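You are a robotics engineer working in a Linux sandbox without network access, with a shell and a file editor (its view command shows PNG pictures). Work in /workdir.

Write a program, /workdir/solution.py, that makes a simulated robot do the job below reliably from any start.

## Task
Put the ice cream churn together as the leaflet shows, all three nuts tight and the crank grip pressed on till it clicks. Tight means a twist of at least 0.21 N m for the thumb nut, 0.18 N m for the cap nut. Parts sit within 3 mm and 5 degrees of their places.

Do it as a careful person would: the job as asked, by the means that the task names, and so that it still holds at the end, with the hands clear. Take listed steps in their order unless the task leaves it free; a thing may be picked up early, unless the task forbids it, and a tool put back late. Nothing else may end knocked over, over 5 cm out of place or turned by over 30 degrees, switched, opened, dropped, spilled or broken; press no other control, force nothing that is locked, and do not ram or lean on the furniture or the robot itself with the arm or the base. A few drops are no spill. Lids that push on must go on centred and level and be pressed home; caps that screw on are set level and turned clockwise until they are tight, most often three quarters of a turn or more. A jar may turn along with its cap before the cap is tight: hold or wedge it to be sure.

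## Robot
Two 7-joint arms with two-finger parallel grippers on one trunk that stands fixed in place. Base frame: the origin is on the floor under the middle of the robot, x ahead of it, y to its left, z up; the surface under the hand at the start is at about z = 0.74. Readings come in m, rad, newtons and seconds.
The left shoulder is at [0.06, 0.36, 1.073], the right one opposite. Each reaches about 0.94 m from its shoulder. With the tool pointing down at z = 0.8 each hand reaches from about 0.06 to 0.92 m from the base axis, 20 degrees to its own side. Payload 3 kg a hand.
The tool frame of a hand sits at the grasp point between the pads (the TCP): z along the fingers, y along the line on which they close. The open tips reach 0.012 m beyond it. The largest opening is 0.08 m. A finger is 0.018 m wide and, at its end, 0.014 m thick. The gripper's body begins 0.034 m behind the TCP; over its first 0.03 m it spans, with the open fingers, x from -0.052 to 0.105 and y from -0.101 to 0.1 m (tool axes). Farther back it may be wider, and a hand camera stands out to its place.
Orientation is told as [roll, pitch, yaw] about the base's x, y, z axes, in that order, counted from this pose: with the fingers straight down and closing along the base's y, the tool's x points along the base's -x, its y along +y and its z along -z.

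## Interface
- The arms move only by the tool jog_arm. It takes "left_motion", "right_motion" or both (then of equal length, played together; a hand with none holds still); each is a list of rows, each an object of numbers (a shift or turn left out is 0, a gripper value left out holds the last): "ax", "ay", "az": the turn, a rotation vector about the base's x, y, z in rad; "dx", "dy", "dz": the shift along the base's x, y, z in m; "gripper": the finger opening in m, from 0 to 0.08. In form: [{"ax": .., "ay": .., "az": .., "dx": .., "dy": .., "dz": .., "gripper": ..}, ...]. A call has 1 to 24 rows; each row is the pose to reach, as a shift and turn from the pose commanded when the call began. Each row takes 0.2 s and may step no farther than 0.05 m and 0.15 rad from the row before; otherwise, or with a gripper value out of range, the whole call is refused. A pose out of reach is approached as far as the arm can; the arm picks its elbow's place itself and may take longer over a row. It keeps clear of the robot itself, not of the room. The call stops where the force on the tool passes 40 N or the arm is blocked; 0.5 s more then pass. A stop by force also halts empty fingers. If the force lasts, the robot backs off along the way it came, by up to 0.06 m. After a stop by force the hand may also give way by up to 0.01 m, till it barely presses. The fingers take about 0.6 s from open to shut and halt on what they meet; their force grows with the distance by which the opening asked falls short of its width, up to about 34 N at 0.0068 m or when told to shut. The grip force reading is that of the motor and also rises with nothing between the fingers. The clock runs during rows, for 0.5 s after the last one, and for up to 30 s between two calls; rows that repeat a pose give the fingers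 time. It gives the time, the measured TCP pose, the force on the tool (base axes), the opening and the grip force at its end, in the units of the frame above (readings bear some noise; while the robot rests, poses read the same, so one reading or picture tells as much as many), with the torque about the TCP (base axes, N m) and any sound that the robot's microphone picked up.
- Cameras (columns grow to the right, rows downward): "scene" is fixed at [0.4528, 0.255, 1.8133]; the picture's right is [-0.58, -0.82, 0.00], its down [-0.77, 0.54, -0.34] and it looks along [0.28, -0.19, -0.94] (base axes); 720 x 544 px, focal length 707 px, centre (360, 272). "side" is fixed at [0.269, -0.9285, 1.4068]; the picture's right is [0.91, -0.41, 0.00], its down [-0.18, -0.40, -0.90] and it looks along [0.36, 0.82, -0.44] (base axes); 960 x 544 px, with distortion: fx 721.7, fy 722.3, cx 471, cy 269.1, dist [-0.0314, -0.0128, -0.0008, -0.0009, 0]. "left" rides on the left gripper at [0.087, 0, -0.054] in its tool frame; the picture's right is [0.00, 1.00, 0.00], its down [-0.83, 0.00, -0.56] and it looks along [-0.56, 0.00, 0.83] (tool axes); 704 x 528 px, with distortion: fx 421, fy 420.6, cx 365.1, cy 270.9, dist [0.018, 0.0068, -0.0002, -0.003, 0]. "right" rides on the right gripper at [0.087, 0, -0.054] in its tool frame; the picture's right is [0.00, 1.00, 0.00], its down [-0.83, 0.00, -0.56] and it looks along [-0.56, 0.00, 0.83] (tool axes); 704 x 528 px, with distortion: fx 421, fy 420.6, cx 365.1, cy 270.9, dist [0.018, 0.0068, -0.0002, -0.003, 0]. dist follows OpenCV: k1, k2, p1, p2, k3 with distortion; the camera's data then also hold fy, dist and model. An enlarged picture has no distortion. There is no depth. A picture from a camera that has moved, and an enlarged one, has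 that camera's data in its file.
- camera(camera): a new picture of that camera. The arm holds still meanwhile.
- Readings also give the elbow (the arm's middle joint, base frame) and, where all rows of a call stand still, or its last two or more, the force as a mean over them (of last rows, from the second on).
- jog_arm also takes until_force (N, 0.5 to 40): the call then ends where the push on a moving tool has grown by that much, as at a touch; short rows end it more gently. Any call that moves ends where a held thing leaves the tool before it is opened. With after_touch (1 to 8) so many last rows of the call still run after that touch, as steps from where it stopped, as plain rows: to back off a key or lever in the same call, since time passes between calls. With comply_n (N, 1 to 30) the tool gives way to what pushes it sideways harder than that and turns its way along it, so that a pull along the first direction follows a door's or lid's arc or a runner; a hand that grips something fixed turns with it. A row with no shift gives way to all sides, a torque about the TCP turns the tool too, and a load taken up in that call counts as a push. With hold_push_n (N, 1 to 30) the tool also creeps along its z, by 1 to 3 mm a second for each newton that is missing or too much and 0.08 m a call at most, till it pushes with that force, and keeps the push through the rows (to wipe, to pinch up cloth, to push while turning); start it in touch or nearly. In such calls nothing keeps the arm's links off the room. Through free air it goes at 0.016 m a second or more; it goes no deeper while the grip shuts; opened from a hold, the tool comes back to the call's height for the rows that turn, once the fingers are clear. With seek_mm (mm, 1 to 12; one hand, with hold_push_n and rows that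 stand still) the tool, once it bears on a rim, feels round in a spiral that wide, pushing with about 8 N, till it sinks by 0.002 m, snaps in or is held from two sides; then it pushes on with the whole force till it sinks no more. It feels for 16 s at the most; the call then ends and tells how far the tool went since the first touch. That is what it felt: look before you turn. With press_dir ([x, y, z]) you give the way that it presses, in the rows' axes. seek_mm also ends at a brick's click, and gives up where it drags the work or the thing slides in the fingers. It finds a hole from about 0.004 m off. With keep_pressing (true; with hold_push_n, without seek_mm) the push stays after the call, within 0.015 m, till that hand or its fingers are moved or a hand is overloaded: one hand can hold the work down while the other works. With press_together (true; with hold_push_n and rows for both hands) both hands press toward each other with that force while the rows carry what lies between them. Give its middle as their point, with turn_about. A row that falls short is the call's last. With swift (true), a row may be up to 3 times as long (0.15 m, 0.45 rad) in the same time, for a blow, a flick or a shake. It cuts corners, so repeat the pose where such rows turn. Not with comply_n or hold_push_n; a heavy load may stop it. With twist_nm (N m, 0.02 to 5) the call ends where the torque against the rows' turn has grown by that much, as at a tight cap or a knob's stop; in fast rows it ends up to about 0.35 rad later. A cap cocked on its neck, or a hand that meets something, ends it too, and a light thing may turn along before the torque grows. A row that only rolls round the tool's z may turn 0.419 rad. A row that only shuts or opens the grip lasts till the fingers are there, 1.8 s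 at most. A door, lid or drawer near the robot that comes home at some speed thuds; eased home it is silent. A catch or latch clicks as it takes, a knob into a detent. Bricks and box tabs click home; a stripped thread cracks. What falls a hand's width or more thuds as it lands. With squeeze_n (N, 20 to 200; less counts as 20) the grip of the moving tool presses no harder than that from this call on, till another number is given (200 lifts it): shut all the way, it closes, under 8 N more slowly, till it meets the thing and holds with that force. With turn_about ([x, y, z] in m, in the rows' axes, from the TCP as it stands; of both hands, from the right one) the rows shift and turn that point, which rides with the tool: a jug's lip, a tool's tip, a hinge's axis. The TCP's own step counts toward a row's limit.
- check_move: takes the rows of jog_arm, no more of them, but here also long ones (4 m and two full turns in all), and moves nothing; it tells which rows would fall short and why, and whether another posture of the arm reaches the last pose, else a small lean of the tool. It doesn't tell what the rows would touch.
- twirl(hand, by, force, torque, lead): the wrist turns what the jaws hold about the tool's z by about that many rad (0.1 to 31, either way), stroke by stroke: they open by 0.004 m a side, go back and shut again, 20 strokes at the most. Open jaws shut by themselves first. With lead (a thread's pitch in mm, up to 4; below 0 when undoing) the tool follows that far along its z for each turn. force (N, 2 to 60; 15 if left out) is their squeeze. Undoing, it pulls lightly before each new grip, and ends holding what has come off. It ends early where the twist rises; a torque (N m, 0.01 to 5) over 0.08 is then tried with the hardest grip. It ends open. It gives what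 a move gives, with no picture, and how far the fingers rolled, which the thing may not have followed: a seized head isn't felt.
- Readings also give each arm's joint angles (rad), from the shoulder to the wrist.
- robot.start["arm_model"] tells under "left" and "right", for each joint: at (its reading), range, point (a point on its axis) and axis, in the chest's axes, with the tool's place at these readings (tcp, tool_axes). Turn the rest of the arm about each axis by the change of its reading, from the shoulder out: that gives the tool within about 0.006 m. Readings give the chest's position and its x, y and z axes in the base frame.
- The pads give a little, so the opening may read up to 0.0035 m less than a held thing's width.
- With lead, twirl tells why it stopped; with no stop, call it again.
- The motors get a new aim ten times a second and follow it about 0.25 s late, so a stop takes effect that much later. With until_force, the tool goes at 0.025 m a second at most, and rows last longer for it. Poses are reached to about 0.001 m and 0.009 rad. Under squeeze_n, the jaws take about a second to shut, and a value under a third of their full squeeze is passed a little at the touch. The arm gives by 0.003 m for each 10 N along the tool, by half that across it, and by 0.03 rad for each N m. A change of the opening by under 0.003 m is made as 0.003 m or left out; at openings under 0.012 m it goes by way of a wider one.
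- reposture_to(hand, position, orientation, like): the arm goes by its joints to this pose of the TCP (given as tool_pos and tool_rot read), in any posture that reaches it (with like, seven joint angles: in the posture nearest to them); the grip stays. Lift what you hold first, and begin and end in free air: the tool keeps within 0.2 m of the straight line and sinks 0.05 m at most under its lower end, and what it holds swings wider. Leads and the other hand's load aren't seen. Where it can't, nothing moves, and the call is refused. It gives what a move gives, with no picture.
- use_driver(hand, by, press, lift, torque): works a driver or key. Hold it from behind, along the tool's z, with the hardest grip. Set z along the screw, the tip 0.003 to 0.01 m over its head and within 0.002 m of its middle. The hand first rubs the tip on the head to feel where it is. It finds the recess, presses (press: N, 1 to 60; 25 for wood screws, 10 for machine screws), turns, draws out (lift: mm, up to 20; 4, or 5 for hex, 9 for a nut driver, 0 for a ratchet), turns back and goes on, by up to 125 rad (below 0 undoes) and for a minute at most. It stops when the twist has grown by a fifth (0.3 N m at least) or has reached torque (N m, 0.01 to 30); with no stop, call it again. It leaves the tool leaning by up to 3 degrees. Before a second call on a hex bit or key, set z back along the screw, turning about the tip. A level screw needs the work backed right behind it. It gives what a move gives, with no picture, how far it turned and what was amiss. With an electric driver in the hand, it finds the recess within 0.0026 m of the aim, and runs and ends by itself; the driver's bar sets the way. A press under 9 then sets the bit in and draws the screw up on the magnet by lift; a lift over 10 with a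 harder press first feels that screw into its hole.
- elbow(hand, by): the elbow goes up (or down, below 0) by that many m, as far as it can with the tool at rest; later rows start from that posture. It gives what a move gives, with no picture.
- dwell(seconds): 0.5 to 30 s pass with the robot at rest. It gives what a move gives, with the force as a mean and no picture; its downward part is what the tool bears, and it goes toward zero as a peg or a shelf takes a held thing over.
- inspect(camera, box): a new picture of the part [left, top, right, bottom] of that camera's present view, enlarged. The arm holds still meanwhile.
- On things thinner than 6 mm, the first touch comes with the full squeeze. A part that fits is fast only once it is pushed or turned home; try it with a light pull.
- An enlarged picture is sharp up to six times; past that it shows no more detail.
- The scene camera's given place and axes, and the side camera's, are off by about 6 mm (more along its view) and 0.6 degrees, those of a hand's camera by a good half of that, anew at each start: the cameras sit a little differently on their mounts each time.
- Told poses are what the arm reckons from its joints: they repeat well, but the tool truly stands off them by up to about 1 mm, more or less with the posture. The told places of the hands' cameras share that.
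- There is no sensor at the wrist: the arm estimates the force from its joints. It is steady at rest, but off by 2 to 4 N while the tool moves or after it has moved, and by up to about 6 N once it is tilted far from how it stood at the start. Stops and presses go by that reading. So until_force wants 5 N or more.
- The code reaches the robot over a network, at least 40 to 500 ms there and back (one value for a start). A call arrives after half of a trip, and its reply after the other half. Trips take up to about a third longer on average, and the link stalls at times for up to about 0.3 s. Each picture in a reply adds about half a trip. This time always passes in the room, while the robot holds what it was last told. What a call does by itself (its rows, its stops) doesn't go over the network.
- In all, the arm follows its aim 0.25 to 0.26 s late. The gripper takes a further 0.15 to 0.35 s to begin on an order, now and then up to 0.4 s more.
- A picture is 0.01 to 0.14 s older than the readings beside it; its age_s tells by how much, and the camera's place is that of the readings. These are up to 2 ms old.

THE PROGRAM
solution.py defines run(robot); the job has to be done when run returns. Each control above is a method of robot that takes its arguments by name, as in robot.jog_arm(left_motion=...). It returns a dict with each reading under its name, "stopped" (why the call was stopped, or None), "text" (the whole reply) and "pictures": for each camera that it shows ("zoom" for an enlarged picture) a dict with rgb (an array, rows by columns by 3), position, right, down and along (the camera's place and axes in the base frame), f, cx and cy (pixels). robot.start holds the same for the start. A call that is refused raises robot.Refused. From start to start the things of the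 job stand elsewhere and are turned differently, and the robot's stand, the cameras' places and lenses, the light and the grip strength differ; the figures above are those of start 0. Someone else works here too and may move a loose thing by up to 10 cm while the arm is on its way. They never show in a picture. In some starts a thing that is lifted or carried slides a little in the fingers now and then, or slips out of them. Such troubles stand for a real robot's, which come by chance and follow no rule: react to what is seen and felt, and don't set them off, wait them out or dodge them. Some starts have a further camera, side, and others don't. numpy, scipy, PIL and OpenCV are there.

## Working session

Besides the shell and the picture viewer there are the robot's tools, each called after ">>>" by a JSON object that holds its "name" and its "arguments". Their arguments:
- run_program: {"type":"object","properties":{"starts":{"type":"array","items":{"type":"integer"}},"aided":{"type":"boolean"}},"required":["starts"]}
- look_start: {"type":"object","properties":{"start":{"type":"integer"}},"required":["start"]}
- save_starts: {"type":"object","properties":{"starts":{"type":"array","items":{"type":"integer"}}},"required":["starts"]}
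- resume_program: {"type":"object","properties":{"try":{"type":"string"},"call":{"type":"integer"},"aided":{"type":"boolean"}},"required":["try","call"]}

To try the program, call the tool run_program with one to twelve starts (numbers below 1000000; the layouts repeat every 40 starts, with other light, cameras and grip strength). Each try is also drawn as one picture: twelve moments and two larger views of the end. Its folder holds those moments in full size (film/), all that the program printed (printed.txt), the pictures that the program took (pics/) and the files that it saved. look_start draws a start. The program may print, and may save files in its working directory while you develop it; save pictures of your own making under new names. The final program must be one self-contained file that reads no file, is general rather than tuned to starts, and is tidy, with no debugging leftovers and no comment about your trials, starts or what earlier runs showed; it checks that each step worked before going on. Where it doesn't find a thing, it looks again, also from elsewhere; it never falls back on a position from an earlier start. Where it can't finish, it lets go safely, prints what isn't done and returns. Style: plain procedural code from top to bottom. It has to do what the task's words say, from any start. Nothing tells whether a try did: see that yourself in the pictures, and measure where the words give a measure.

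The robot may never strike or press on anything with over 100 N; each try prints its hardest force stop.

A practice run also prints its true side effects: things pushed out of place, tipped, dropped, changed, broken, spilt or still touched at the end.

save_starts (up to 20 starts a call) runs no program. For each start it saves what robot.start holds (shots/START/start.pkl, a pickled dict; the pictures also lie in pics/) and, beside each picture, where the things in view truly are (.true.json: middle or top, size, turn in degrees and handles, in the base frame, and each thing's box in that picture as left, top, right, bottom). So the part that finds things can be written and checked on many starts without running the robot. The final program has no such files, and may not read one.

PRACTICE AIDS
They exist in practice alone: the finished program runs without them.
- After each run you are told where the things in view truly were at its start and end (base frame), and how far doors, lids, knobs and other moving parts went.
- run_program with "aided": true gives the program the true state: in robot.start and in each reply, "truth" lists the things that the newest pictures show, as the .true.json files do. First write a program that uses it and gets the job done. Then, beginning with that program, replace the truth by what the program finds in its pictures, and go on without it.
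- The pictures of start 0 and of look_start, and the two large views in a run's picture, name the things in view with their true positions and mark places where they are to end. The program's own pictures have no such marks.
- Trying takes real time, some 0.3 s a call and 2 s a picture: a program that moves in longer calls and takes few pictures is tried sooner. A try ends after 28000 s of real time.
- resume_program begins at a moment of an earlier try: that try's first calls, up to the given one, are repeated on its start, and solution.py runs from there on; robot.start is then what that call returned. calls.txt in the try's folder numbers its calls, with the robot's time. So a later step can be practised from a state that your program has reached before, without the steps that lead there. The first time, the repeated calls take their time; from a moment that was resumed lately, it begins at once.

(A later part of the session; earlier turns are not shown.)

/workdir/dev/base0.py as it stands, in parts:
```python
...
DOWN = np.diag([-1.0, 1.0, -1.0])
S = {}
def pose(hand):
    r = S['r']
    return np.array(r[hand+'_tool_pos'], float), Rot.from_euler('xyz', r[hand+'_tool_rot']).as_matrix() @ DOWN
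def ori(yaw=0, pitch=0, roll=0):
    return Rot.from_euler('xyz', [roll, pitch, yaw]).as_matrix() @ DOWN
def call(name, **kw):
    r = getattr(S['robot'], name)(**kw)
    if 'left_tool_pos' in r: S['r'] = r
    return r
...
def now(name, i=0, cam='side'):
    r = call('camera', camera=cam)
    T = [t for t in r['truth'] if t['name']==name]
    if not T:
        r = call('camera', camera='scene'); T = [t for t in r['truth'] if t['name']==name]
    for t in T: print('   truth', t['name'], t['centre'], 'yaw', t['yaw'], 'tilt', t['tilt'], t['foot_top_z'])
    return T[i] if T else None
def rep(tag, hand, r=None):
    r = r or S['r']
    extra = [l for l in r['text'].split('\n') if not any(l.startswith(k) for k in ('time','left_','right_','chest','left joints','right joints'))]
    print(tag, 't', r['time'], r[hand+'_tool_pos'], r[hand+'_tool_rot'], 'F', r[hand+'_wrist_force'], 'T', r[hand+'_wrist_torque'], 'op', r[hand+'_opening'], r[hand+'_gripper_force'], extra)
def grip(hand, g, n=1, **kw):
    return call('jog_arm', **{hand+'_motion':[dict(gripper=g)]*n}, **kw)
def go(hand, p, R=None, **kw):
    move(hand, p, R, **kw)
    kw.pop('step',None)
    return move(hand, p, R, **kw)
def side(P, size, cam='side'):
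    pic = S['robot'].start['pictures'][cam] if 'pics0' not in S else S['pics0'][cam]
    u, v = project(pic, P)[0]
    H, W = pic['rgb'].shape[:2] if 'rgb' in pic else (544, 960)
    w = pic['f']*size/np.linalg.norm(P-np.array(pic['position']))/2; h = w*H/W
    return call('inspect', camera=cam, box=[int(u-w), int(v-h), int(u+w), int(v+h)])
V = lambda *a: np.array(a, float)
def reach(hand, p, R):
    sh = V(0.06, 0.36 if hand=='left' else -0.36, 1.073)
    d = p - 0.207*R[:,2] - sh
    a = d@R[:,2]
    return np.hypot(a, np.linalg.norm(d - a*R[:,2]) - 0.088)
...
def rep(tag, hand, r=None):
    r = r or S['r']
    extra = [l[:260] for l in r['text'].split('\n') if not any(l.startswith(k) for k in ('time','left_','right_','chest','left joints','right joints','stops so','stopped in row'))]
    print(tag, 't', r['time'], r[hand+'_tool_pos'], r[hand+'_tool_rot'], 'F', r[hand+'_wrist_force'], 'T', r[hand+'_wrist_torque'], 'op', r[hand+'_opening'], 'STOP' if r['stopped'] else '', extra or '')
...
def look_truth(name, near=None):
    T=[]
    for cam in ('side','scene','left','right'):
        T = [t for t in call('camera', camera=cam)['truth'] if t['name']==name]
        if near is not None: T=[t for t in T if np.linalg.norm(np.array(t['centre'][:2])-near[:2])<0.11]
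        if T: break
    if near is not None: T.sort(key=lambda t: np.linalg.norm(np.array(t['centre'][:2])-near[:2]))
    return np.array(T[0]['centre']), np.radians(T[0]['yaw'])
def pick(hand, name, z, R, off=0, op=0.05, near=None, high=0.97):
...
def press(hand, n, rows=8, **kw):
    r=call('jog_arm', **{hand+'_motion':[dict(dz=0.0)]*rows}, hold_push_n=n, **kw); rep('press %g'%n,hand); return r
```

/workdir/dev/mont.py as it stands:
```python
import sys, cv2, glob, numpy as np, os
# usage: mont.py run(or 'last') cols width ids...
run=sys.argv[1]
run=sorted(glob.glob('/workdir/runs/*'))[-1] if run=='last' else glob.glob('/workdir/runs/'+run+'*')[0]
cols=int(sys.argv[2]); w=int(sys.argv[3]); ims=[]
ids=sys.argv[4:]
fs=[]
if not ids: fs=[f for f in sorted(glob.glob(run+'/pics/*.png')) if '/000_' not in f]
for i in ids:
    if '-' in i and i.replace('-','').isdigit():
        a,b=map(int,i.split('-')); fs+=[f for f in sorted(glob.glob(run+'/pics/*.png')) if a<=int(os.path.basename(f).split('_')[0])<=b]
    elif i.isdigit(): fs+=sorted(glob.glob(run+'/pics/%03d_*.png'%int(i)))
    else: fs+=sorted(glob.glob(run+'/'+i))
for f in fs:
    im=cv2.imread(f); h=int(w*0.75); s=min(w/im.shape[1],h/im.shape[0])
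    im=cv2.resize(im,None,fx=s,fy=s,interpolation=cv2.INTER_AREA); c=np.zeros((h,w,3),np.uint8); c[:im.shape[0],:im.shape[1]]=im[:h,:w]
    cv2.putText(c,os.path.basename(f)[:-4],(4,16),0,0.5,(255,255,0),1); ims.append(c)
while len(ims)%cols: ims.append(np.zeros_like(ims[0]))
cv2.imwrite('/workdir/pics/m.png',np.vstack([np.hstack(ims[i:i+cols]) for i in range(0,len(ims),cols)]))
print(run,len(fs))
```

View /workdir/pics/m.png

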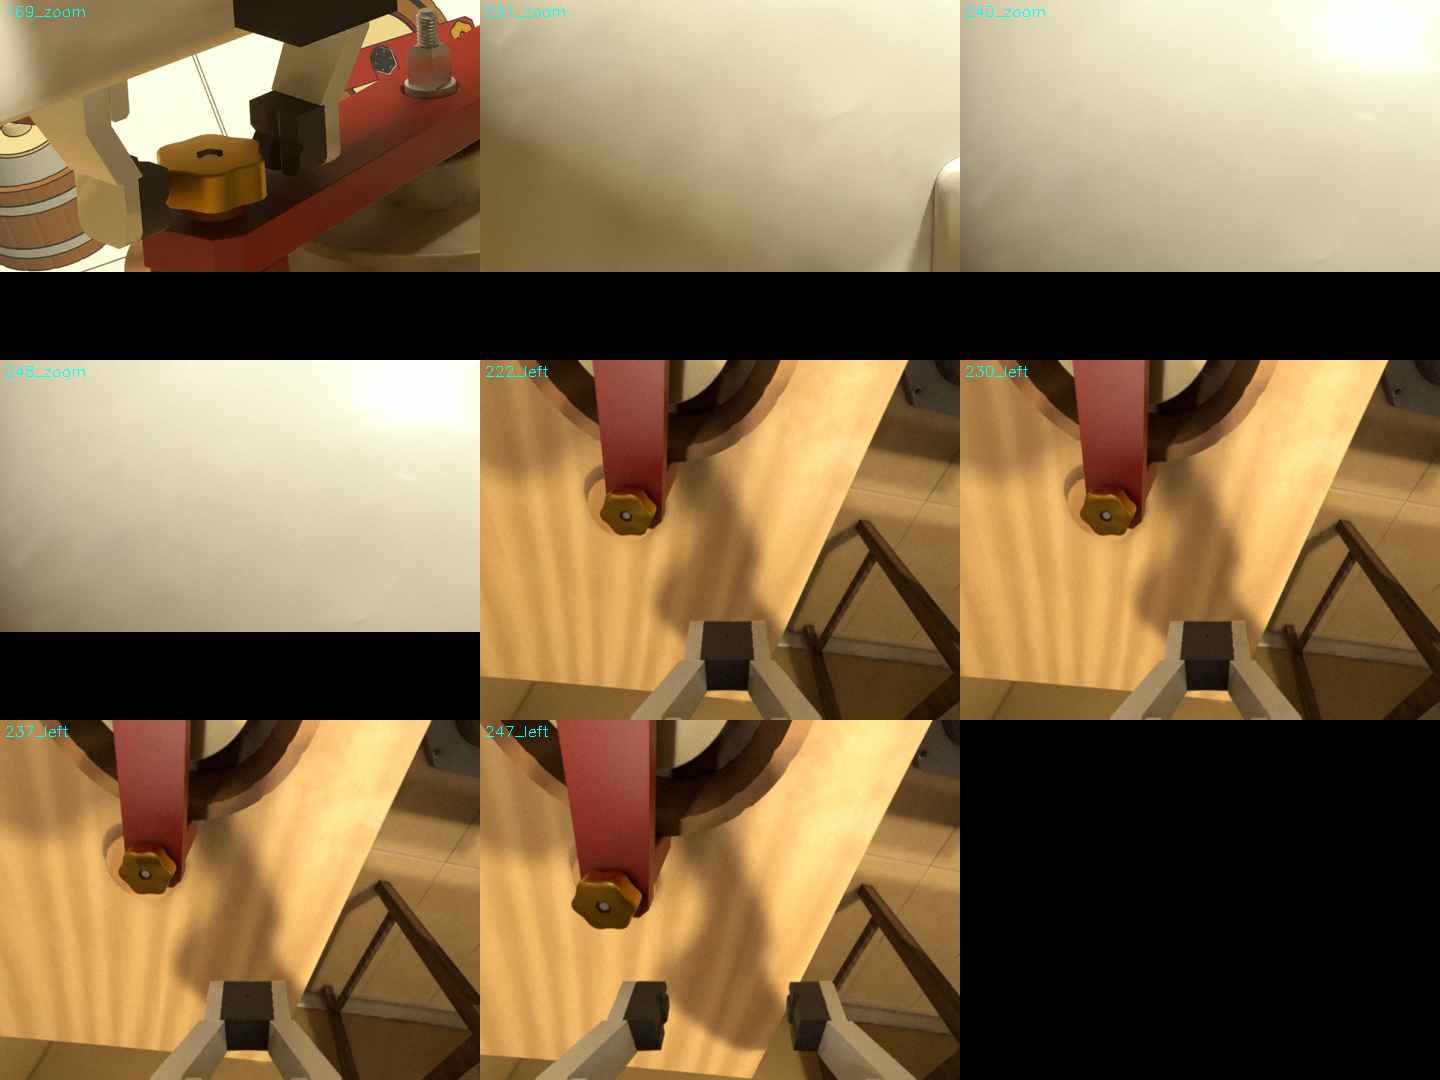

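```bash
cd /workdir; cat >> dev/base0.py <<'EOF'
def split(R):
    z = R[:,2]; ax = np.cross([0,0,-1.0], z); s = np.linalg.norm(ax)
    lean = ax/s*np.arctan2(s, -z[2]) if s>1e-9 else np.zeros(3)
    Y = Rot.from_rotvec(-lean).as_matrix() @ R @ DOWN
    return np.arctan2(Y[1,0], Y[0,0]), lean
def join(yaw, lean): return Rot.from_rotvec(lean).as_matrix() @ Rot.from_rotvec([0,0,yaw]).as_matrix() @ DOWN
def near(a, b): return b + (a-b+np.pi)%(2*np.pi) - np.pi
def heading(hand, p): return np.arctan2(p[1]-(0.36 if hand=='left' else -0.36), p[0]-0.06)
def move(hand, p, R=None, grip=None, step=0.04, **kw):
    p0, R0 = pose(hand); sg = 1 if hand=='left' else -1
    if R is None: R = R0
    p = np.asarray(p, float)
    y0, l0 = split(R0); y1, l1 = split(R)
    y0 = near(y0, heading(hand,p0)+sg*S['r'][hand+'_joint angles'][6]); y1 = near(y1, heading(hand,p)-sg*0.785)
    n = max(1, int(np.ceil(max(np.linalg.norm(p-p0)/step, (abs(y1-y0)+np.linalg.norm(l1-l0))/0.14))))
    P = [(p0+(p-p0)*i/n, join(y0+(y1-y0)*i/n, l0+(l1-l0)*i/n)) for i in range(n+1)]
    for a in range(0, n, 20):
        rows = []
        for q, Q in P[a+1:a+21]:
            row = dict(zip(('dx','dy','dz','ax','ay','az'), map(float, np.r_[q-P[a][0], Rot.from_matrix(Q@P[a][1].T).as_rotvec()])))
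            if grip is not None: row['gripper'] = grip
            rows.append(row)
        r = call('jog_arm', **{hand+'_motion': rows}, **kw)
        if 'out of reach' in r['text']: print([l for l in r['text'].split('\n') if 'out of reach' in l])
        if r['stopped']:
            if 'as much as was asked' not in r['stopped']: print('stopped', r['stopped'])
            break
    return r
EOF
cat dev/base0.py - > solution.py <<'EOF'
def run(robot):
    S['robot']=robot; S['r']=robot.start; S['pics0']={'side':call('camera',camera='side')['pictures']['side']}
    L='left'; Rr='right'
    p,R=pose(L); move(L,V(*p[:2],1.0),R); move(L,V(0.6,0.25,1.0),ori(0)); rep('free',L)
    c,y=look_truth('churn crank'); u=V(np.cos(y),np.sin(y),0)
    R=ori(y+np.pi); pick(L,'churn crank',0.754,R,off=-0.026*u,op=0.045); call('camera',camera='left')
    d,dy=look_truth('dasher'); R=ori(dy+np.pi/2)
    go(L,V(*d[:2],0.97),R); go(L,V(*d[:2],0.935),R); now('churn crank'); now('dasher'); call('camera',camera='left'); side(V(*d[:2],0.92),0.15)
    move(L,V(*d[:2],0.89),R,until_force=5,step=0.002); rep('down',L); now('churn crank'); call('camera',camera='left')
    press(L,10); now('churn crank'); side(V(*d[:2],0.92),0.15)
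    grip(L,0.045); move(L,V(*d[:2],0.97),R); now('churn crank'); now('dasher'); call('camera',camera='left'); side(V(*d[:2],0.92),0.15)
    c,y=look_truth('cap nut')
    print(reach(L,V(*c[:2],0.758),ori(0)))
    R=ori(0); move(L,V(0.55,0.3,1.0),R); pick(Rr,'cap nut',0.758,R,op=0.045,high=0.87)
    go(Rr,V(0.62,-0.04,0.87),R); move(Rr,V(0.62,-0.04,0.77),R); move(Rr,V(0.62,-0.04,0.745),R,until_force=5,step=0.003); rep('set',Rr)
    grip(Rr,0.045); move(Rr,V(0.62,-0.04,0.9),R); move(Rr,V(0.55,-0.4,1.0),R)
    pick(L,'cap nut',0.758,R,op=0.045); call('camera',camera='left')
    d,dy=look_truth('dasher'); R=ori(0.3)
    go(L,V(*d[:2],0.97),R); go(L,V(*d[:2],0.94),R); now('cap nut'); call('camera',camera='left'); side(V(*d[:2],0.92),0.15)
    move(L,V(*d[:2],0.90),R,until_force=5,step=0.002); rep('down',L); now('cap nut'); now('churn crank')
    for k in range(2):
        r=call('twirl',hand=L,by=6.3 if k==0 else 25,force=15,torque=0.3,lead=1.0); rep('twirl',L); now('cap nut'); now('churn crank'); side(V(*d[:2],0.91),0.15)
        if r['stopped']: break
    print('\n'*2+' '*1500)
EOF
tail -1 runs/010_start12/calls.txt
```

```text
216 392.2 s inspect
```

>>> {"name": "resume_program", "arguments": {"try": "010_start12", "call": 216, "aided": true}}

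```text
start 12: the program ran to its end; ended at 574 s after 90 calls; force stops 0; side effects: none; picture: runs/011_start12/film.png
truly, at the start (base frame, m): churn tub middle [0.735, 0.16, 0.821], turned -87.0 degrees; churn canister middle [0.624, 0.347, 0.79], turned -103.0 degrees; dasher middle [0.776, 0.338, 0.82], turned -102.0 degrees; canister lid middle [0.754, 0.47, 0.753], turned -69.0 degrees; churn bridge middle [0.678, -0.051, 0.746], turned -1.0 degrees; churn crank middle [0.799, -0.174, 0.758], turned -93.0 degrees; thumb nut middle [0.607, -0.108, 0.747], turned -92.0 degrees; thumb nut middle [0.636, -0.196, 0.747], turned -74.0 degrees; cap nut middle [0.711, -0.116, 0.75], turned -96.0 degrees; crank grip middle [0.699, -0.185, 0.763], turned -114.0 degrees; dasher stand middle [0.776, 0.338, 0.751], turned -102.0 degrees
truly, at the end (base frame, m): churn tub middle [0.735, 0.162, 0.821], turned -88.0 degrees; churn canister middle [0.734, 0.162, 0.804], turned -105.0 degrees; dasher middle [0.734, 0.162, 0.834], turned 22.0 degrees; canister lid middle [0.735, 0.161, 0.86], turned -128.0 degrees; churn bridge middle [0.735, 0.162, 0.882], turned -88.0 degrees; churn crank middle [0.746, 0.138, 0.908], turned -64.0 degrees; thumb nut middle [0.732, 0.258, 0.895], turned -79.0 degrees; thumb nut middle [0.636, -0.196, 0.747], turned -74.0 degrees; cap nut middle [0.734, 0.162, 0.917], turned 29.0 degrees; crank grip middle [0.699, -0.185, 0.763], turned -114.0 degrees; dasher stand middle [0.776, 0.338, 0.751], turned -102.0 degrees; churn leaflet middle [1.031, 0.032, 0.873], turned -105.0 degrees; jar lid middle [0.676, -0.705, 0.76], turned -90.0 degrees; jar lid middle [0.756, -0.705, 0.76], turned -90.0 degrees
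] F [-0.6, 0.4, -0.1] T [-0.02, -0.13, 0.05] op 0.0264  
   truth cap nut [0.734, 0.162, 0.933] yaw -78.0 tilt 0 [0.923, 0.944]
down t 490.4 [0.7339, 0.1624, 0.9242] [-0.004, 0.002, 0.299] F [-2.0, -0.7, 0.6] T [0.09, -0.26, 0.09] op 0.0264 STOP 
   truth cap nut [0.734, 0.162, 0.917] yaw -79.0 tilt 0 [0.907, 0.928]
   truth churn crank [0.706, 0.161, 0.905] yaw -179.0 tilt 9 [0.88, 0.93]
twirl t 510.4 [0.7342, 0.1622, 0.9238] [-0.003, -0.002, -2.855] F [-1.7, -0.6, -1.1] T [0.15, -0.26, -0.02] op 0.0415  ['fingers rolled: 6.301', 'strokes: 3']
   truth cap nut [0.733, 0.162, 0.917] yaw -80.0 tilt 1 [0.907, 0.928]
   truth churn crank [0.706, 0.162, 0.905] yaw -179.0 tilt 10 [0.88, 0.93]
twirl t 573.8 [0.7342, 0.1635, 0.9223] [-0.009, 0.003, 2.194] F [-1.7, -0.7, -0.6] T [0.0, -0.23, 0.04] op 0.0415  ['fingers rolled: 16.93', 'strokes: 6']
   truth cap nut [0.734, 0.162, 0.917] yaw 29.0 tilt 0 [0.907, 0.928]
   truth churn crank [0.746, 0.138, 0.908] yaw -64.0 tilt 4 [0.887, 0.929]
```

```bash
cd /workdir; dev/pr last 300 | grep -v '0.636, -0.196'; python3 dev/mont.py last 4 480 'pics/*zoom.png' 'pics/*[1-9]*_left.png'
```

```text
/workdir/runs/011_start12
free t 406.8 [0.6003, 0.2501, 0.9999] [-0.002, -0.005, 0.002] F [-0.4, 0.0, -0.8] T [-0.02, 0.05, 0.01] op 0.0452  
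grip churn crank t 418.3 [0.6456, -0.0382, 0.7541] [-0.003, 0.007, 0.012] F [-0.6, 0.8, -0.5] T [0.0, -0.05, -0.05] op 0.027  
   truth churn crank [0.708, 0.161, 0.939] yaw -179.0 tilt 0 [0.921, 0.958]
   truth dasher [0.734, 0.162, 0.834] yaw -89.0 tilt 0 [0.758, 0.911]
down t 431.1 [0.7346, 0.1615, 0.9037] [-0.004, 0.0, 0.019] F [-1.1, 0.8, -1.1] T [-0.13, -0.11, 0.07] op 0.027 STOP 
   truth churn crank [0.708, 0.161, 0.908] yaw -179.0 tilt 0 [0.889, 0.927]
press 10 t 433.7 [0.7349, 0.1616, 0.9035] [-0.004, -0.005, 0.019] F [-0.9, 0.5, 8.0] T [0.02, 0.0, 0.02] op 0.027  
   truth churn crank [0.709, 0.161, 0.908] yaw -179.0 tilt 0 [0.89, 0.927]
   truth churn crank [0.706, 0.161, 0.905] yaw -179.0 tilt 10 [0.88, 0.93]
   truth dasher [0.734, 0.162, 0.834] yaw -89.0 tilt 0 [0.758, 0.911]
0.7265315683653287
grip cap nut t 452.6 [0.712, -0.1156, 0.7579] [-0.002, -0.007, 0.004] F [-1.1, 0.8, -1.5] T [0.0, -0.22, 0.02] op 0.0261  
set t 460.0 [0.6201, -0.039, 0.7579] [-0.002, 0.0, 0.002] F [-0.6, 1.4, -0.2] T [-0.03, -0.03, 0.11] op 0.0261 STOP 
grip cap nut t 479.2 [0.619, -0.0381, 0.7576] [-0.002, 0.0, -0.004] F [-0.6, 0.4, -0.1] T [-0.02, -0.13, 0.05] op 0.0264  
   truth cap nut [0.734, 0.162, 0.933] yaw -78.0 tilt 0 [0.923, 0.944]
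down t 490.4 [0.7339, 0.1624, 0.9242] [-0.004, 0.002, 0.299] F [-2.0, -0.7, 0.6] T [0.09, -0.26, 0.09] op 0.0264 STOP 
   truth cap nut [0.734, 0.162, 0.917] yaw -79.0 tilt 0 [0.907, 0.928]
   truth churn crank [0.706, 0.161, 0.905] yaw -179.0 tilt 9 [0.88, 0.93]
twirl t 510.4 [0.7342, 0.1622, 0.9238] [-0.003, -0.002, -2.855] F [-1.7, -0.6, -1.1] T [0.15, -0.26, -0.02] op 0.0415  ['fingers rolled: 6.301', 'strokes: 3']
   truth cap nut [0.733, 0.162, 0.917] yaw -80.0 tilt 1 [0.907, 0.928]
   truth churn crank [0.706, 0.162, 0.905] yaw -179.0 tilt 10 [0.88, 0.93]
twirl t 573.8 [0.7342, 0.1635, 0.9223] [-0.009, 0.003, 2.194] F [-1.7, -0.7, -0.6] T [0.0, -0.23, 0.04] op 0.0415  ['fingers rolled: 16.93', 'strokes: 6']
   truth cap nut [0.734, 0.162, 0.917] yaw 29.0 tilt 0 [0.907, 0.928]
   truth churn crank [0.746, 0.138, 0.908] yaw -64.0 tilt 4 [0.887, 0.929]
/workdir/runs/011_start12 13
```

View /workdir/pics/m.png

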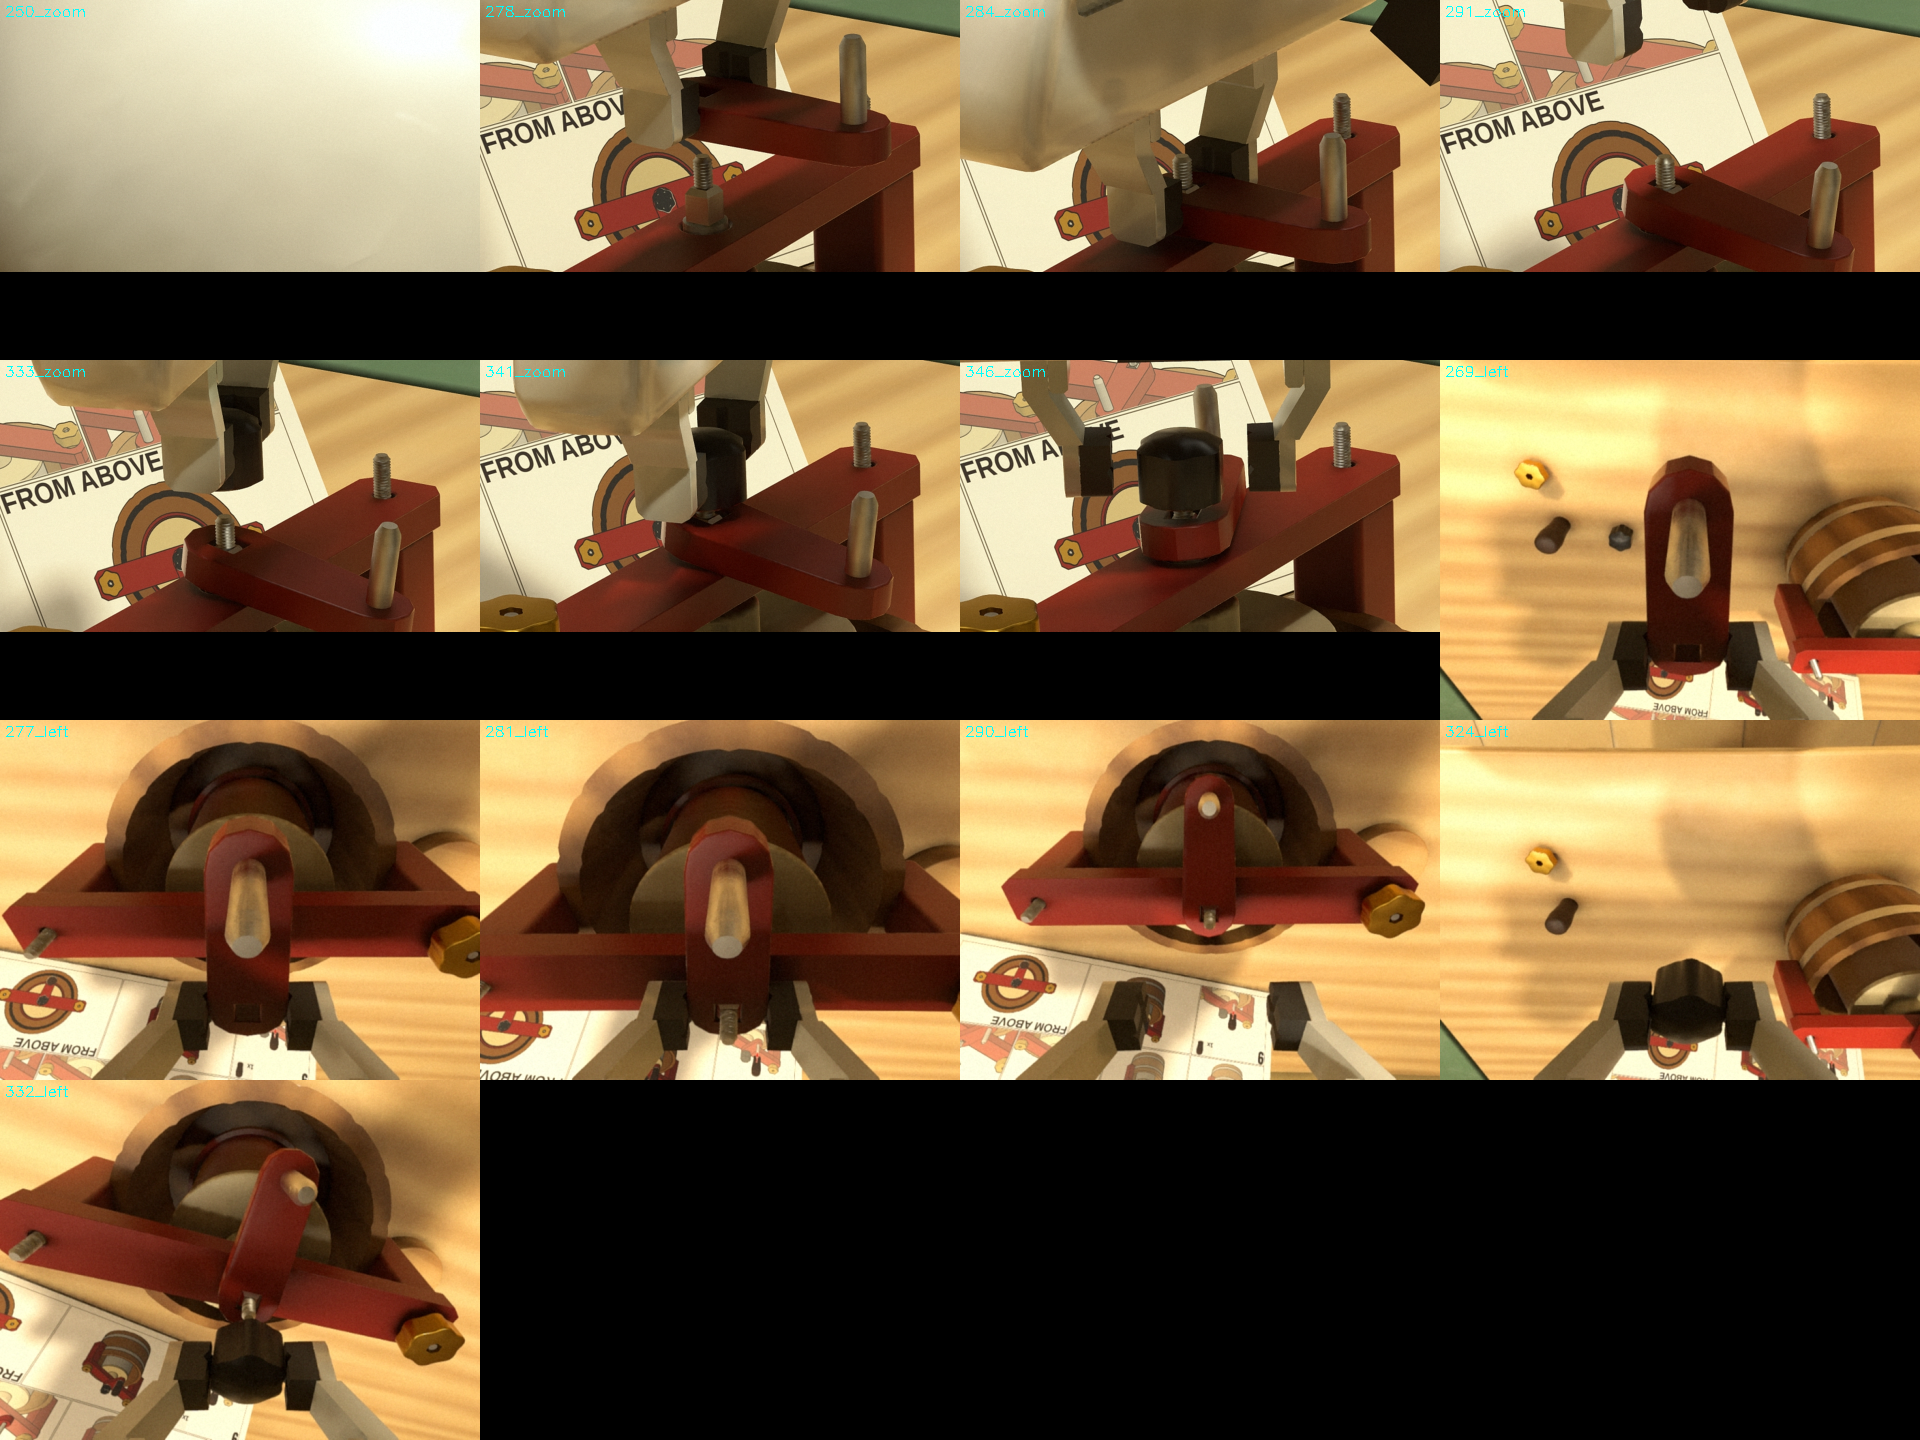

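```bash
cd /workdir
grep -n twirl runs/011_start12/calls.txt; tail -22 runs/011_start12/calls.txt | head -14
cat dev/base0.py - > solution.py <<'EOF'
def run(robot):
    S['robot']=robot; S['r']=robot.start; S['pics0']={'side':call('camera',camera='side')['pictures']['side']}
    L='left'; Rr='right'
    d,dy=look_truth('dasher'); c,cy=look_truth('churn crank'); u=V(np.cos(cy),np.sin(cy),0)
    R=ori(near(cy+np.pi,0),-np.pi/2-0.05)
    far=V(*d[:2],0.89)+0.16*u
    move(Rr,V(0.55,-0.15,0.98),ori(0.3,-0.8)); rep('via',Rr); print(S['r']['right_joint angles'])
    move(Rr,far+V(0,-0.1,0.02),R); rep('via',Rr); print(S['r']['right_joint angles'],S['r']['right_elbow'])
    go(Rr,far,R,grip=0.036); rep('far',Rr); print(S['r']['right_joint angles'],S['r']['right_elbow'], reach(Rr,far,R)); call('camera',camera='right')
    move(Rr,V(*d[:2],0.89)+0.06*u,R,until_force=8,step=0.01); rep('fork',Rr); print(S['r']['right_joint angles']); call('camera',camera='right'); call('camera',camera='left'); call('camera',camera='side'); side(V(*d[:2],0.9),0.45)
    for k in range(4):
        r=call('twirl',hand=L,by=25,force=15,torque=0.3,lead=1.0); rep('twirl',L); rep('   right',Rr); now('cap nut'); now('churn crank'); side(V(*d[:2],0.91),0.2)
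        if r['stopped']: break
    print('\n'*2+' '*1500)
EOF
```

```text
126:126 154.1 s twirl
130:130 216.8 s twirl
134:134 278.6 s twirl
138:138 316.7 s twirl
299:299 510.4 s twirl
303:303 573.8 s twirl
285 480.3 s jog_arm
286 482.0 s jog_arm
287 482.1 s camera
288 482.3 s camera
289 484.4 s jog_arm
290 485.2 s jog_arm
291 486.2 s jog_arm
292 487.1 s jog_arm
293 487.3 s camera
294 487.5 s camera
295 487.6 s inspect
296 490.4 s jog_arm
297 490.6 s camera
298 490.8 s camera
```

>>> {"name": "resume_program", "arguments": {"try": "011_start12", "call": 298, "aided": true}}

```text
start 12: the program crashed; ended at 492 s after 5 calls; force stops 0; side effects: ch knob is still touched; picture: runs/012_start12/film.png
truly, at the start (base frame, m): churn tub middle [0.735, 0.16, 0.821], turned -87.0 degrees; churn canister middle [0.624, 0.347, 0.79], turned -103.0 degrees; dasher middle [0.776, 0.338, 0.82], turned -102.0 degrees; canister lid middle [0.754, 0.47, 0.753], turned -69.0 degrees; churn bridge middle [0.678, -0.051, 0.746], turned -1.0 degrees; churn crank middle [0.799, -0.174, 0.758], turned -93.0 degrees; thumb nut middle [0.607, -0.108, 0.747], turned -92.0 degrees; thumb nut middle [0.636, -0.196, 0.747], turned -74.0 degrees; cap nut middle [0.711, -0.116, 0.75], turned -96.0 degrees; crank grip middle [0.699, -0.185, 0.763], turned -114.0 degrees; dasher stand middle [0.776, 0.338, 0.751], turned -102.0 degrees
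truly, at the end (base frame, m): churn tub middle [0.735, 0.162, 0.821], turned -88.0 degrees; churn canister middle [0.735, 0.162, 0.804], turned -105.0 degrees; canister lid middle [0.735, 0.161, 0.86], turned -128.0 degrees; churn bridge middle [0.735, 0.162, 0.882], turned -88.0 degrees; churn crank middle [0.706, 0.161, 0.905], turned -179.0 degrees; thumb nut middle [0.732, 0.258, 0.895], turned -79.0 degrees; thumb nut middle [0.636, -0.196, 0.747], turned -74.0 degrees; cap nut middle [0.734, 0.162, 0.917], turned -79.0 degrees; crank grip middle [0.699, -0.185, 0.763], turned -114.0 degrees; dasher stand middle [0.776, 0.338, 0.751], turned -102.0 degrees; churn leaflet middle [1.031, 0.032, 0.873], turned -105.0 degrees; jar lid middle [0.676, -0.705, 0.76], turned -90.0 degrees; jar lid middle [0.756, -0.705, 0.76], turned -90.0 degrees
Traceback (most recent call last):
  File "solution.py", line 150, in run
    d,dy=look_truth('dasher'); c,cy=look_truth('churn crank'); u=V(np.cos(cy),np.sin(cy),0)
         ~~~~~~~~~~^^^^^^^^^^
  File "solution.py", line 106, in look_truth
    return np.array(T[0]['centre']), np.radians(T[0]['yaw'])
                    ~^^^
IndexError: list index out of range
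```

```bash
cd /workdir; dev/pr last 330; python3 dev/mont.py last 3 480
```

```text
/workdir/runs/012_start12
Traceback (most recent call last):
  File "solution.py", line 150, in run
    d,dy=look_truth('dasher'); c,cy=look_truth('churn crank'); u=V(np.cos(cy),np.sin(cy),0)
         ~~~~~~~~~~^^^^^^^^^^
  File "solution.py", line 106, in look_truth
    return np.array(T[0]['centre']), np.radians(T[0]['yaw'])
                    ~^^^
IndexError: list index out of range
/workdir/runs/012_start12 6
```

```bash
cd /workdir; sed -i "s/d,dy=look_truth('dasher'); c,cy/d,dy=look_truth('cap nut'); c,cy/" solution.py
```

```text
(no output)
```

>>> {"name": "resume_program", "arguments": {"try": "011_start12", "call": 298, "aided": true}}

```text
start 12: the program ran to its end; ended at 765 s after 30 calls; force stops 0; side effects: none; picture: runs/013_start12/film.png
truly, at the start (base frame, m): churn tub middle [0.735, 0.16, 0.821], turned -87.0 degrees; churn canister middle [0.624, 0.347, 0.79], turned -103.0 degrees; dasher middle [0.776, 0.338, 0.82], turned -102.0 degrees; canister lid middle [0.754, 0.47, 0.753], turned -69.0 degrees; churn bridge middle [0.678, -0.051, 0.746], turned -1.0 degrees; churn crank middle [0.799, -0.174, 0.758], turned -93.0 degrees; thumb nut middle [0.607, -0.108, 0.747], turned -92.0 degrees; thumb nut middle [0.636, -0.196, 0.747], turned -74.0 degrees; cap nut middle [0.711, -0.116, 0.75], turned -96.0 degrees; crank grip middle [0.699, -0.185, 0.763], turned -114.0 degrees; dasher stand middle [0.776, 0.338, 0.751], turned -102.0 degrees
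truly, at the end (base frame, m): churn tub middle [0.735, 0.162, 0.821], turned -88.0 degrees; churn canister middle [0.735, 0.162, 0.804], turned -105.0 degrees; dasher middle [0.735, 0.162, 0.834], turned 39.0 degrees; canister lid middle [0.735, 0.162, 0.86], turned -129.0 degrees; churn bridge middle [0.735, 0.162, 0.882], turned -88.0 degrees; churn crank middle [0.753, 0.143, 0.907], turned -49.0 degrees; thumb nut middle [0.732, 0.258, 0.895], turned -79.0 degrees; thumb nut middle [0.636, -0.196, 0.747], turned -74.0 degrees; cap nut middle [0.734, 0.163, 0.917], turned 42.0 degrees; crank grip middle [0.699, -0.185, 0.763], turned -114.0 degrees; dasher stand middle [0.776, 0.338, 0.751], turned -102.0 degrees; churn leaflet middle [1.031, 0.032, 0.873], turned -105.0 degrees
8]
   truth churn crank [0.747, 0.138, 0.908] yaw -62.0 tilt 4 [0.886, 0.929]
twirl t 702.1 [0.7348, 0.1626, 0.9212] [0.0, 0.016, 2.375] F [-0.9, -0.2, -1.0] T [0.07, -0.11, -0.03] op 0.0418  ['fingers rolled: 15.533', 'strokes: 6']
   right t 702.1 [0.6558, 0.1214, 0.9013] [-0.365, -1.518, 0.395] F [-1.1, 0.3, -2.9] T [0.0, -0.19, -0.13] op 0.0362  ['fingers rolled: 15.533', 'strokes: 6']
   truth cap nut [0.734, 0.162, 0.917] yaw -137.0 tilt 1 [0.907, 0.928]
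   truth churn crank [0.716, 0.183, 0.907] yaw 129.0 tilt 8 [0.883, 0.93]
twirl t 764.1 [0.7342, 0.1635, 0.9201] [0.008, 0.012, 2.367] F [0.3, 0.3, -1.1] T [-0.1, 0.03, 0.08] op 0.0418  ['fingers rolled: 15.708', 'strokes: 6']
   right t 764.1 [0.6557, 0.1214, 0.9013] [-0.365, -1.518, 0.396] F [-1.3, 0.3, -2.8] T [-0.17, -0.2, -0.15] op 0.0362  ['fingers rolled: 15.708', 'strokes: 6']
   truth cap nut [0.734, 0.163, 0.917] yaw 42.0 tilt 1 [0.907, 0.928]
   truth churn crank [0.753, 0.143, 0.907] yaw -49.0 tilt 7 [0.884, 0.93]
```

```bash
cd /workdir; dev/pr last 330; python3 dev/mont.py last 3 480
```

```text
/workdir/runs/013_start12
via t 494.0 [0.5502, -0.1512, 0.9809] [0.002, -0.796, 0.291] F [-0.3, -1.2, -2.2] T [0.12, -0.19, -0.12] op 0.0452  
[-0.197, 0.096, 0.773, 2.642, 0.621, -0.429, -0.426]
['right hand out of reach, approached as far as the arm can: row 2 (row 2: joint 6 at its end (1 is at the shoulder); short by 0.008 m and 0.035 rad)']
via t 497.0 [0.5543, -0.1111, 0.9681] [-0.047, -0.944, 0.267] F [-1.7, 0.9, -3.9] T [-0.1, -0.38, -0.17] op 0.0452  ['right hand out of reach, approached as far as the arm can: row 2 (row 2: joint 6 at its end (1 is at the shoulder); short by 0.008 m and 0.035 rad)']
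[1.649, 0.45, -1.121, 2.639, 0.061, -0.567, 0.447] [0.1211, -0.185, 1.342]
['right hand out of reach, approached as far as the arm can: row 1 (row 1: joint 6 at its end (1 is at the shoulder); short by 0.029 m and 0.07 rad)']
['right hand out of reach, approached as far as the arm can: row 1 (row 1: joint 6 at its end (1 is at the shoulder); short by 0.034 m and 0.087 rad)']
far t 499.9 [0.554, -0.0998, 0.9657] [-0.059, -0.965, 0.267] F [-1.9, 1.1, -2.8] T [-0.01, -0.44, -0.16] op 0.0362  ['right hand out of reach, approached as far as the arm can: row 1 (row 1: joint 6 at its end (1 is at the shoulder); short by 0.034 m and 0.087 rad)']
[1.693, 0.522, -1.14, 2.623, 0.072, -0.572, 0.513] [0.112, -0.165, 1.3301] 0.555326175099701
['right hand out of reach, approached as far as the arm can: row 6 (row 6: joint 2, 6 at its end (1 is at the shoulder); short by 0.005 m and 0.017 rad)']
fork t 512.8 [0.6557, 0.1216, 0.9013] [-0.367, -1.518, 0.398] F [-1.7, 0.6, -1.0] T [-0.14, -0.09, -0.2] op 0.0362  ['right hand out of reach, approached as far as the arm can: row 6 (row 6: joint 2, 6 at its end (1 is at the shoulder); short by 0.005 m and 0.017 rad)']
[1.454, 1.717, -1.185, 0.937, 2.457, -0.579, -0.908]
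twirl t 578.2 [0.7338, 0.1624, 0.9226] [-0.009, 0.003, 2.215] F [-0.1, 0.9, -0.7] T [-0.09, -0.04, 0.04] op 0.0418  ['fingers rolled: 20.071', 'strokes: 7']
   right t 578.2 [0.6558, 0.1214, 0.9013] [-0.365, -1.518, 0.395] F [-2.0, 1.1, -0.8] T [-0.12, -0.22, -0.33] op 0.0362  ['fingers rolled: 20.071', 'strokes: 7']
   truth cap nut [0.734, 0.162, 0.917] yaw -148.0 tilt 0 [0.907, 0.928]
   truth churn crank [0.721, 0.185, 0.907] yaw 118.0 tilt 4 [0.886, 0.929]
twirl t 640.1 [0.7336, 0.1625, 0.9217] [-0.01, 0.005, 2.211] F [-0.4, 0.6, -0.9] T [-0.08, -0.13, -0.01] op 0.0415  ['fingers rolled: 15.708', 'strokes: 6']
   right t 640.1 [0.6558, 0.1214, 0.9013] [-0.363, -1.518, 0.395] F [-2.2, 1.3, -3.8] T [-0.05, -0.35, -0.33] op 0.0362  ['fingers rolled: 15.708', 'strokes: 6']
   truth cap nut [0.734, 0.161, 0.917] yaw 32.0 tilt 0 [0.907, 0.928]
   truth churn crank [0.747, 0.138, 0.908] yaw -62.0 tilt 4 [0.886, 0.929]
twirl t 702.1 [0.7348, 0.1626, 0.9212] [0.0, 0.016, 2.375] F [-0.9, -0.2, -1.0] T [0.07, -0.11, -0.03] op 0.0418  ['fingers rolled: 15.533', 'strokes: 6']
   right t 702.1 [0.6558, 0.1214, 0.9013] [-0.365, -1.518, 0.395] F [-1.1, 0.3, -2.9] T [0.0, -0.19, -0.13] op 0.0362  ['fingers rolled: 15.533', 'strokes: 6']
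   truth cap nut [0.734, 0.162, 0.917] yaw -137.0 tilt 1 [0.907, 0.928]
   truth churn crank [0.716, 0.183, 0.907] yaw 129.0 tilt 8 [0.883, 0.93]
twirl t 764.1 [0.7342, 0.1635, 0.9201] [0.008, 0.012, 2.367] F [0.3, 0.3, -1.1] T [-0.1, 0.03, 0.08] op 0.0418  ['fingers rolled: 15.708', 'strokes: 6']
   right t 764.1 [0.6557, 0.1214, 0.9013] [-0.365, -1.518, 0.396] F [-1.3, 0.3, -2.8] T [-0.17, -0.2, -0.15] op 0.0362  ['fingers rolled: 15.708', 'strokes: 6']
   truth cap nut [0.734, 0.163, 0.917] yaw 42.0 tilt 1 [0.907, 0.928]
   truth churn crank [0.753, 0.143, 0.907] yaw -49.0 tilt 7 [0.884, 0.93]
/workdir/runs/013_start12 21
```

```bash
cd /workdir; cat > dev/kin.py <<'EOF'
import pickle, numpy as np
from scipy.spatial.transform import Rotation as Rot
from scipy.optimize import least_squares
DOWN = np.diag([-1.0, 1.0, -1.0])
st=pickle.load(open('/workdir/shots/12/start.pkl','rb')); AM=st['arm_model']
def fk(hand,q):
    m=AM[hand]; R=np.eye(3); t=np.array([0,0,1.073]); pts=[]
    for p,a,d in zip(np.array(m['point']),np.array(m['axis']),np.array(q)-m['at']):
        pts.append(R@p+t); Q=Rot.from_rotvec(a/np.linalg.norm(a)*d).as_matrix(); t=t+R@(p-Q@p); R=R@Q
    return R@m['tcp']+t, R@np.array(m['tool_axes']).T, np.array(pts)
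def ik(hand,p,R,q0):
    lo,hi=np.array(AM[hand]['range']).T
    def f(q):
        a,A,_=fk(hand,q); return np.r_[(a-p)*10,Rot.from_matrix(A@R.T).as_rotvec()*2,0.003*(q-q0)]
    s=least_squares(f,np.clip(q0,lo+1e-3,hi-1e-3),bounds=(lo,hi)); return s.x,np.linalg.norm(s.fun[:6]),np.minimum(s.x-lo,hi-s.x).min()
def ori(yaw=0,pitch=0,roll=0): return Rot.from_euler('xyz',[roll,pitch,yaw]).as_matrix()@DOWN
if __name__=='__main__':
    np.set_printoptions(precision=2,suppress=True,linewidth=200)
    print(fk('right',[1.454,1.717,-1.185,0.937,2.457,-0.579,-0.908])[0].round(4).tolist())
    rng=np.random.default_rng(0); lo,hi=np.array(AM['right']['range']).T
    for psi in (0,20):
        a=np.radians(psi); p=np.array([0.735-0.06*np.cos(a),0.16-0.06*np.sin(a),0.89]); R=ori(a,-np.pi/2-0.05); sol=[]
        for k in range(120):
            q,e,m=ik('right',p,R,rng.uniform(lo,hi))
            if e<2e-3 and m>0.2 and all(np.abs(q-s[0]).max()>0.6 for s in sol): sol.append((q,m))
        print('psi',psi)
        for q,m in sorted(sol,key=lambda s:s[0][0]):
            P=fk('right',q)[2]
            if P[3][2]>0.9: print('  ',q,round(m,2),'elbow',P[3],'wrist',P[5])
EOF
python3 dev/kin.py
```

```text
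[0.6555, 0.122, 0.9014]
psi 0
psi 20
   [-1.69 -1.16  2.25  1.56 -2.31  0.67 -2.96] 0.55 elbow [ 0.16 -0.06  1.15] wrist [0.47 0.08 0.97]
   [ 0.85  0.85 -0.1   1.64 -2.62  1.   -3.38] 0.24 elbow [ 0.26 -0.15  1.22] wrist [0.49 0.05 0.97]
   [ 1.54  1.28 -1.03  1.54 -2.25  0.58 -2.86] 0.45 elbow [ 0.14 -0.05  1.12] wrist [0.47 0.09 0.96]
```

```bash
cd /workdir; cat > dev/k2.py <<'EOF'
import sys; sys.path.insert(0,'/workdir/dev')
from kin import *
np.set_printoptions(precision=2,suppress=True,linewidth=200)
lo,hi=np.array(AM['right']['range']).T
def best(p,R,q0):
    def f(q):
        a,A,P=fk('right',q); m=np.minimum(q-lo,hi-q)
        return np.r_[(a-p)*30,Rot.from_matrix(A@R.T).as_rotvec()*6,0.1*np.maximum(0,0.7-m)**2*3, 0.5*max(0,0.95-P[3][2]), 0.3*max(0,P[3][1]+0.08)]
    s=least_squares(f,q0,bounds=(lo,hi),max_nfev=60); q=s.x
    return q,np.linalg.norm(s.fun[:3])/30,np.minimum(q-lo,hi-q).min(),fk('right',q)[2][3]
seeds={'flip':np.array([1.2,1.1,-0.6,1.6,-2.4,0.7,-3.0]),'plain':np.array([0.3,1.3,1.2,1.6,0.6,-0.3,-1.8]),'plain2':np.array([1.4,1.4,-1.3,1.4,2.0,-0.3,-0.6])}
for c in ((0.70,0.13),(0.735,0.16),(0.76,0.19),(0.76,0.12)):
  for psi in (0,15,30,45):
    a=np.radians(psi); p=np.array([c[0]-0.06*np.cos(a),c[1]-0.06*np.sin(a),0.89]); R=ori(a,-np.pi/2-0.03)
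    out=[]
    for k,q0 in seeds.items():
        q,e,m,el=best(p,R,q0); out.append('%s %s e%.0f m%.2f el%s'%(k[-1],q,e*1e3,m,el) if e<0.002 and m>0.1 else '-')
    print(c,psi,' | '.join(out))
EOF
python3 dev/k2.py
```

```text
(0.7, 0.13) 0 p [ 1.61  1.19 -0.98  1.63 -1.61  0.64 -3.46] e0 m0.19 el[ 0.11 -0.05  1.15] | - | -
(0.7, 0.13) 15 p [ 1.53  1.04 -0.86  1.74 -2.23  0.73 -3.06] e0 m0.59 el[ 0.14 -0.06  1.19] | - | -
(0.7, 0.13) 30 p [ 1.69  1.29 -1.1   1.8  -2.6   0.73 -2.44] e0 m0.27 el[ 0.1  -0.04  1.12] | - | -
(0.7, 0.13) 45 - | - | -
(0.735, 0.16) 0 - | - | -
(0.735, 0.16) 15 p [ 1.45  1.16 -0.89  1.53 -2.14  0.63 -3.12] e0 m0.53 el[ 0.16 -0.06  1.15] | - | -
(0.735, 0.16) 30 p [ 1.56  1.31 -1.07  1.59 -2.58  0.66 -2.52] e0 m0.28 el[ 0.14 -0.05  1.12] | - | -
(0.735, 0.16) 45 - | - | -
(0.76, 0.19) 0 - | - | -
(0.76, 0.19) 15 p [ 1.38  1.25 -0.9   1.32 -2.02  0.55 -3.22] e0 m0.43 el[ 0.18 -0.06  1.12] | - | -
(0.76, 0.19) 30 p [ 1.43  1.32 -1.01  1.39 -2.55  0.59 -2.63] e0 m0.32 el[ 0.17 -0.06  1.11] | - | -
(0.76, 0.19) 45 - | - | -
(0.76, 0.12) 0 p [ 1.45  1.25 -0.96  1.46 -1.63  0.59 -3.47] e0 m0.18 el[ 0.16 -0.06  1.13] | - | -
(0.76, 0.12) 15 p [ 1.38  1.12 -0.85  1.57 -2.28  0.67 -3.04] e0 m0.58 el[ 0.18 -0.07  1.16] | - | -
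(0.76, 0.12) 30 p [ 1.53  1.36 -1.11  1.62 -2.65  0.7  -2.39] e0 m0.21 el[ 0.15 -0.05  1.1 ] | - | -
(0.76, 0.12) 45 - | - | -
```

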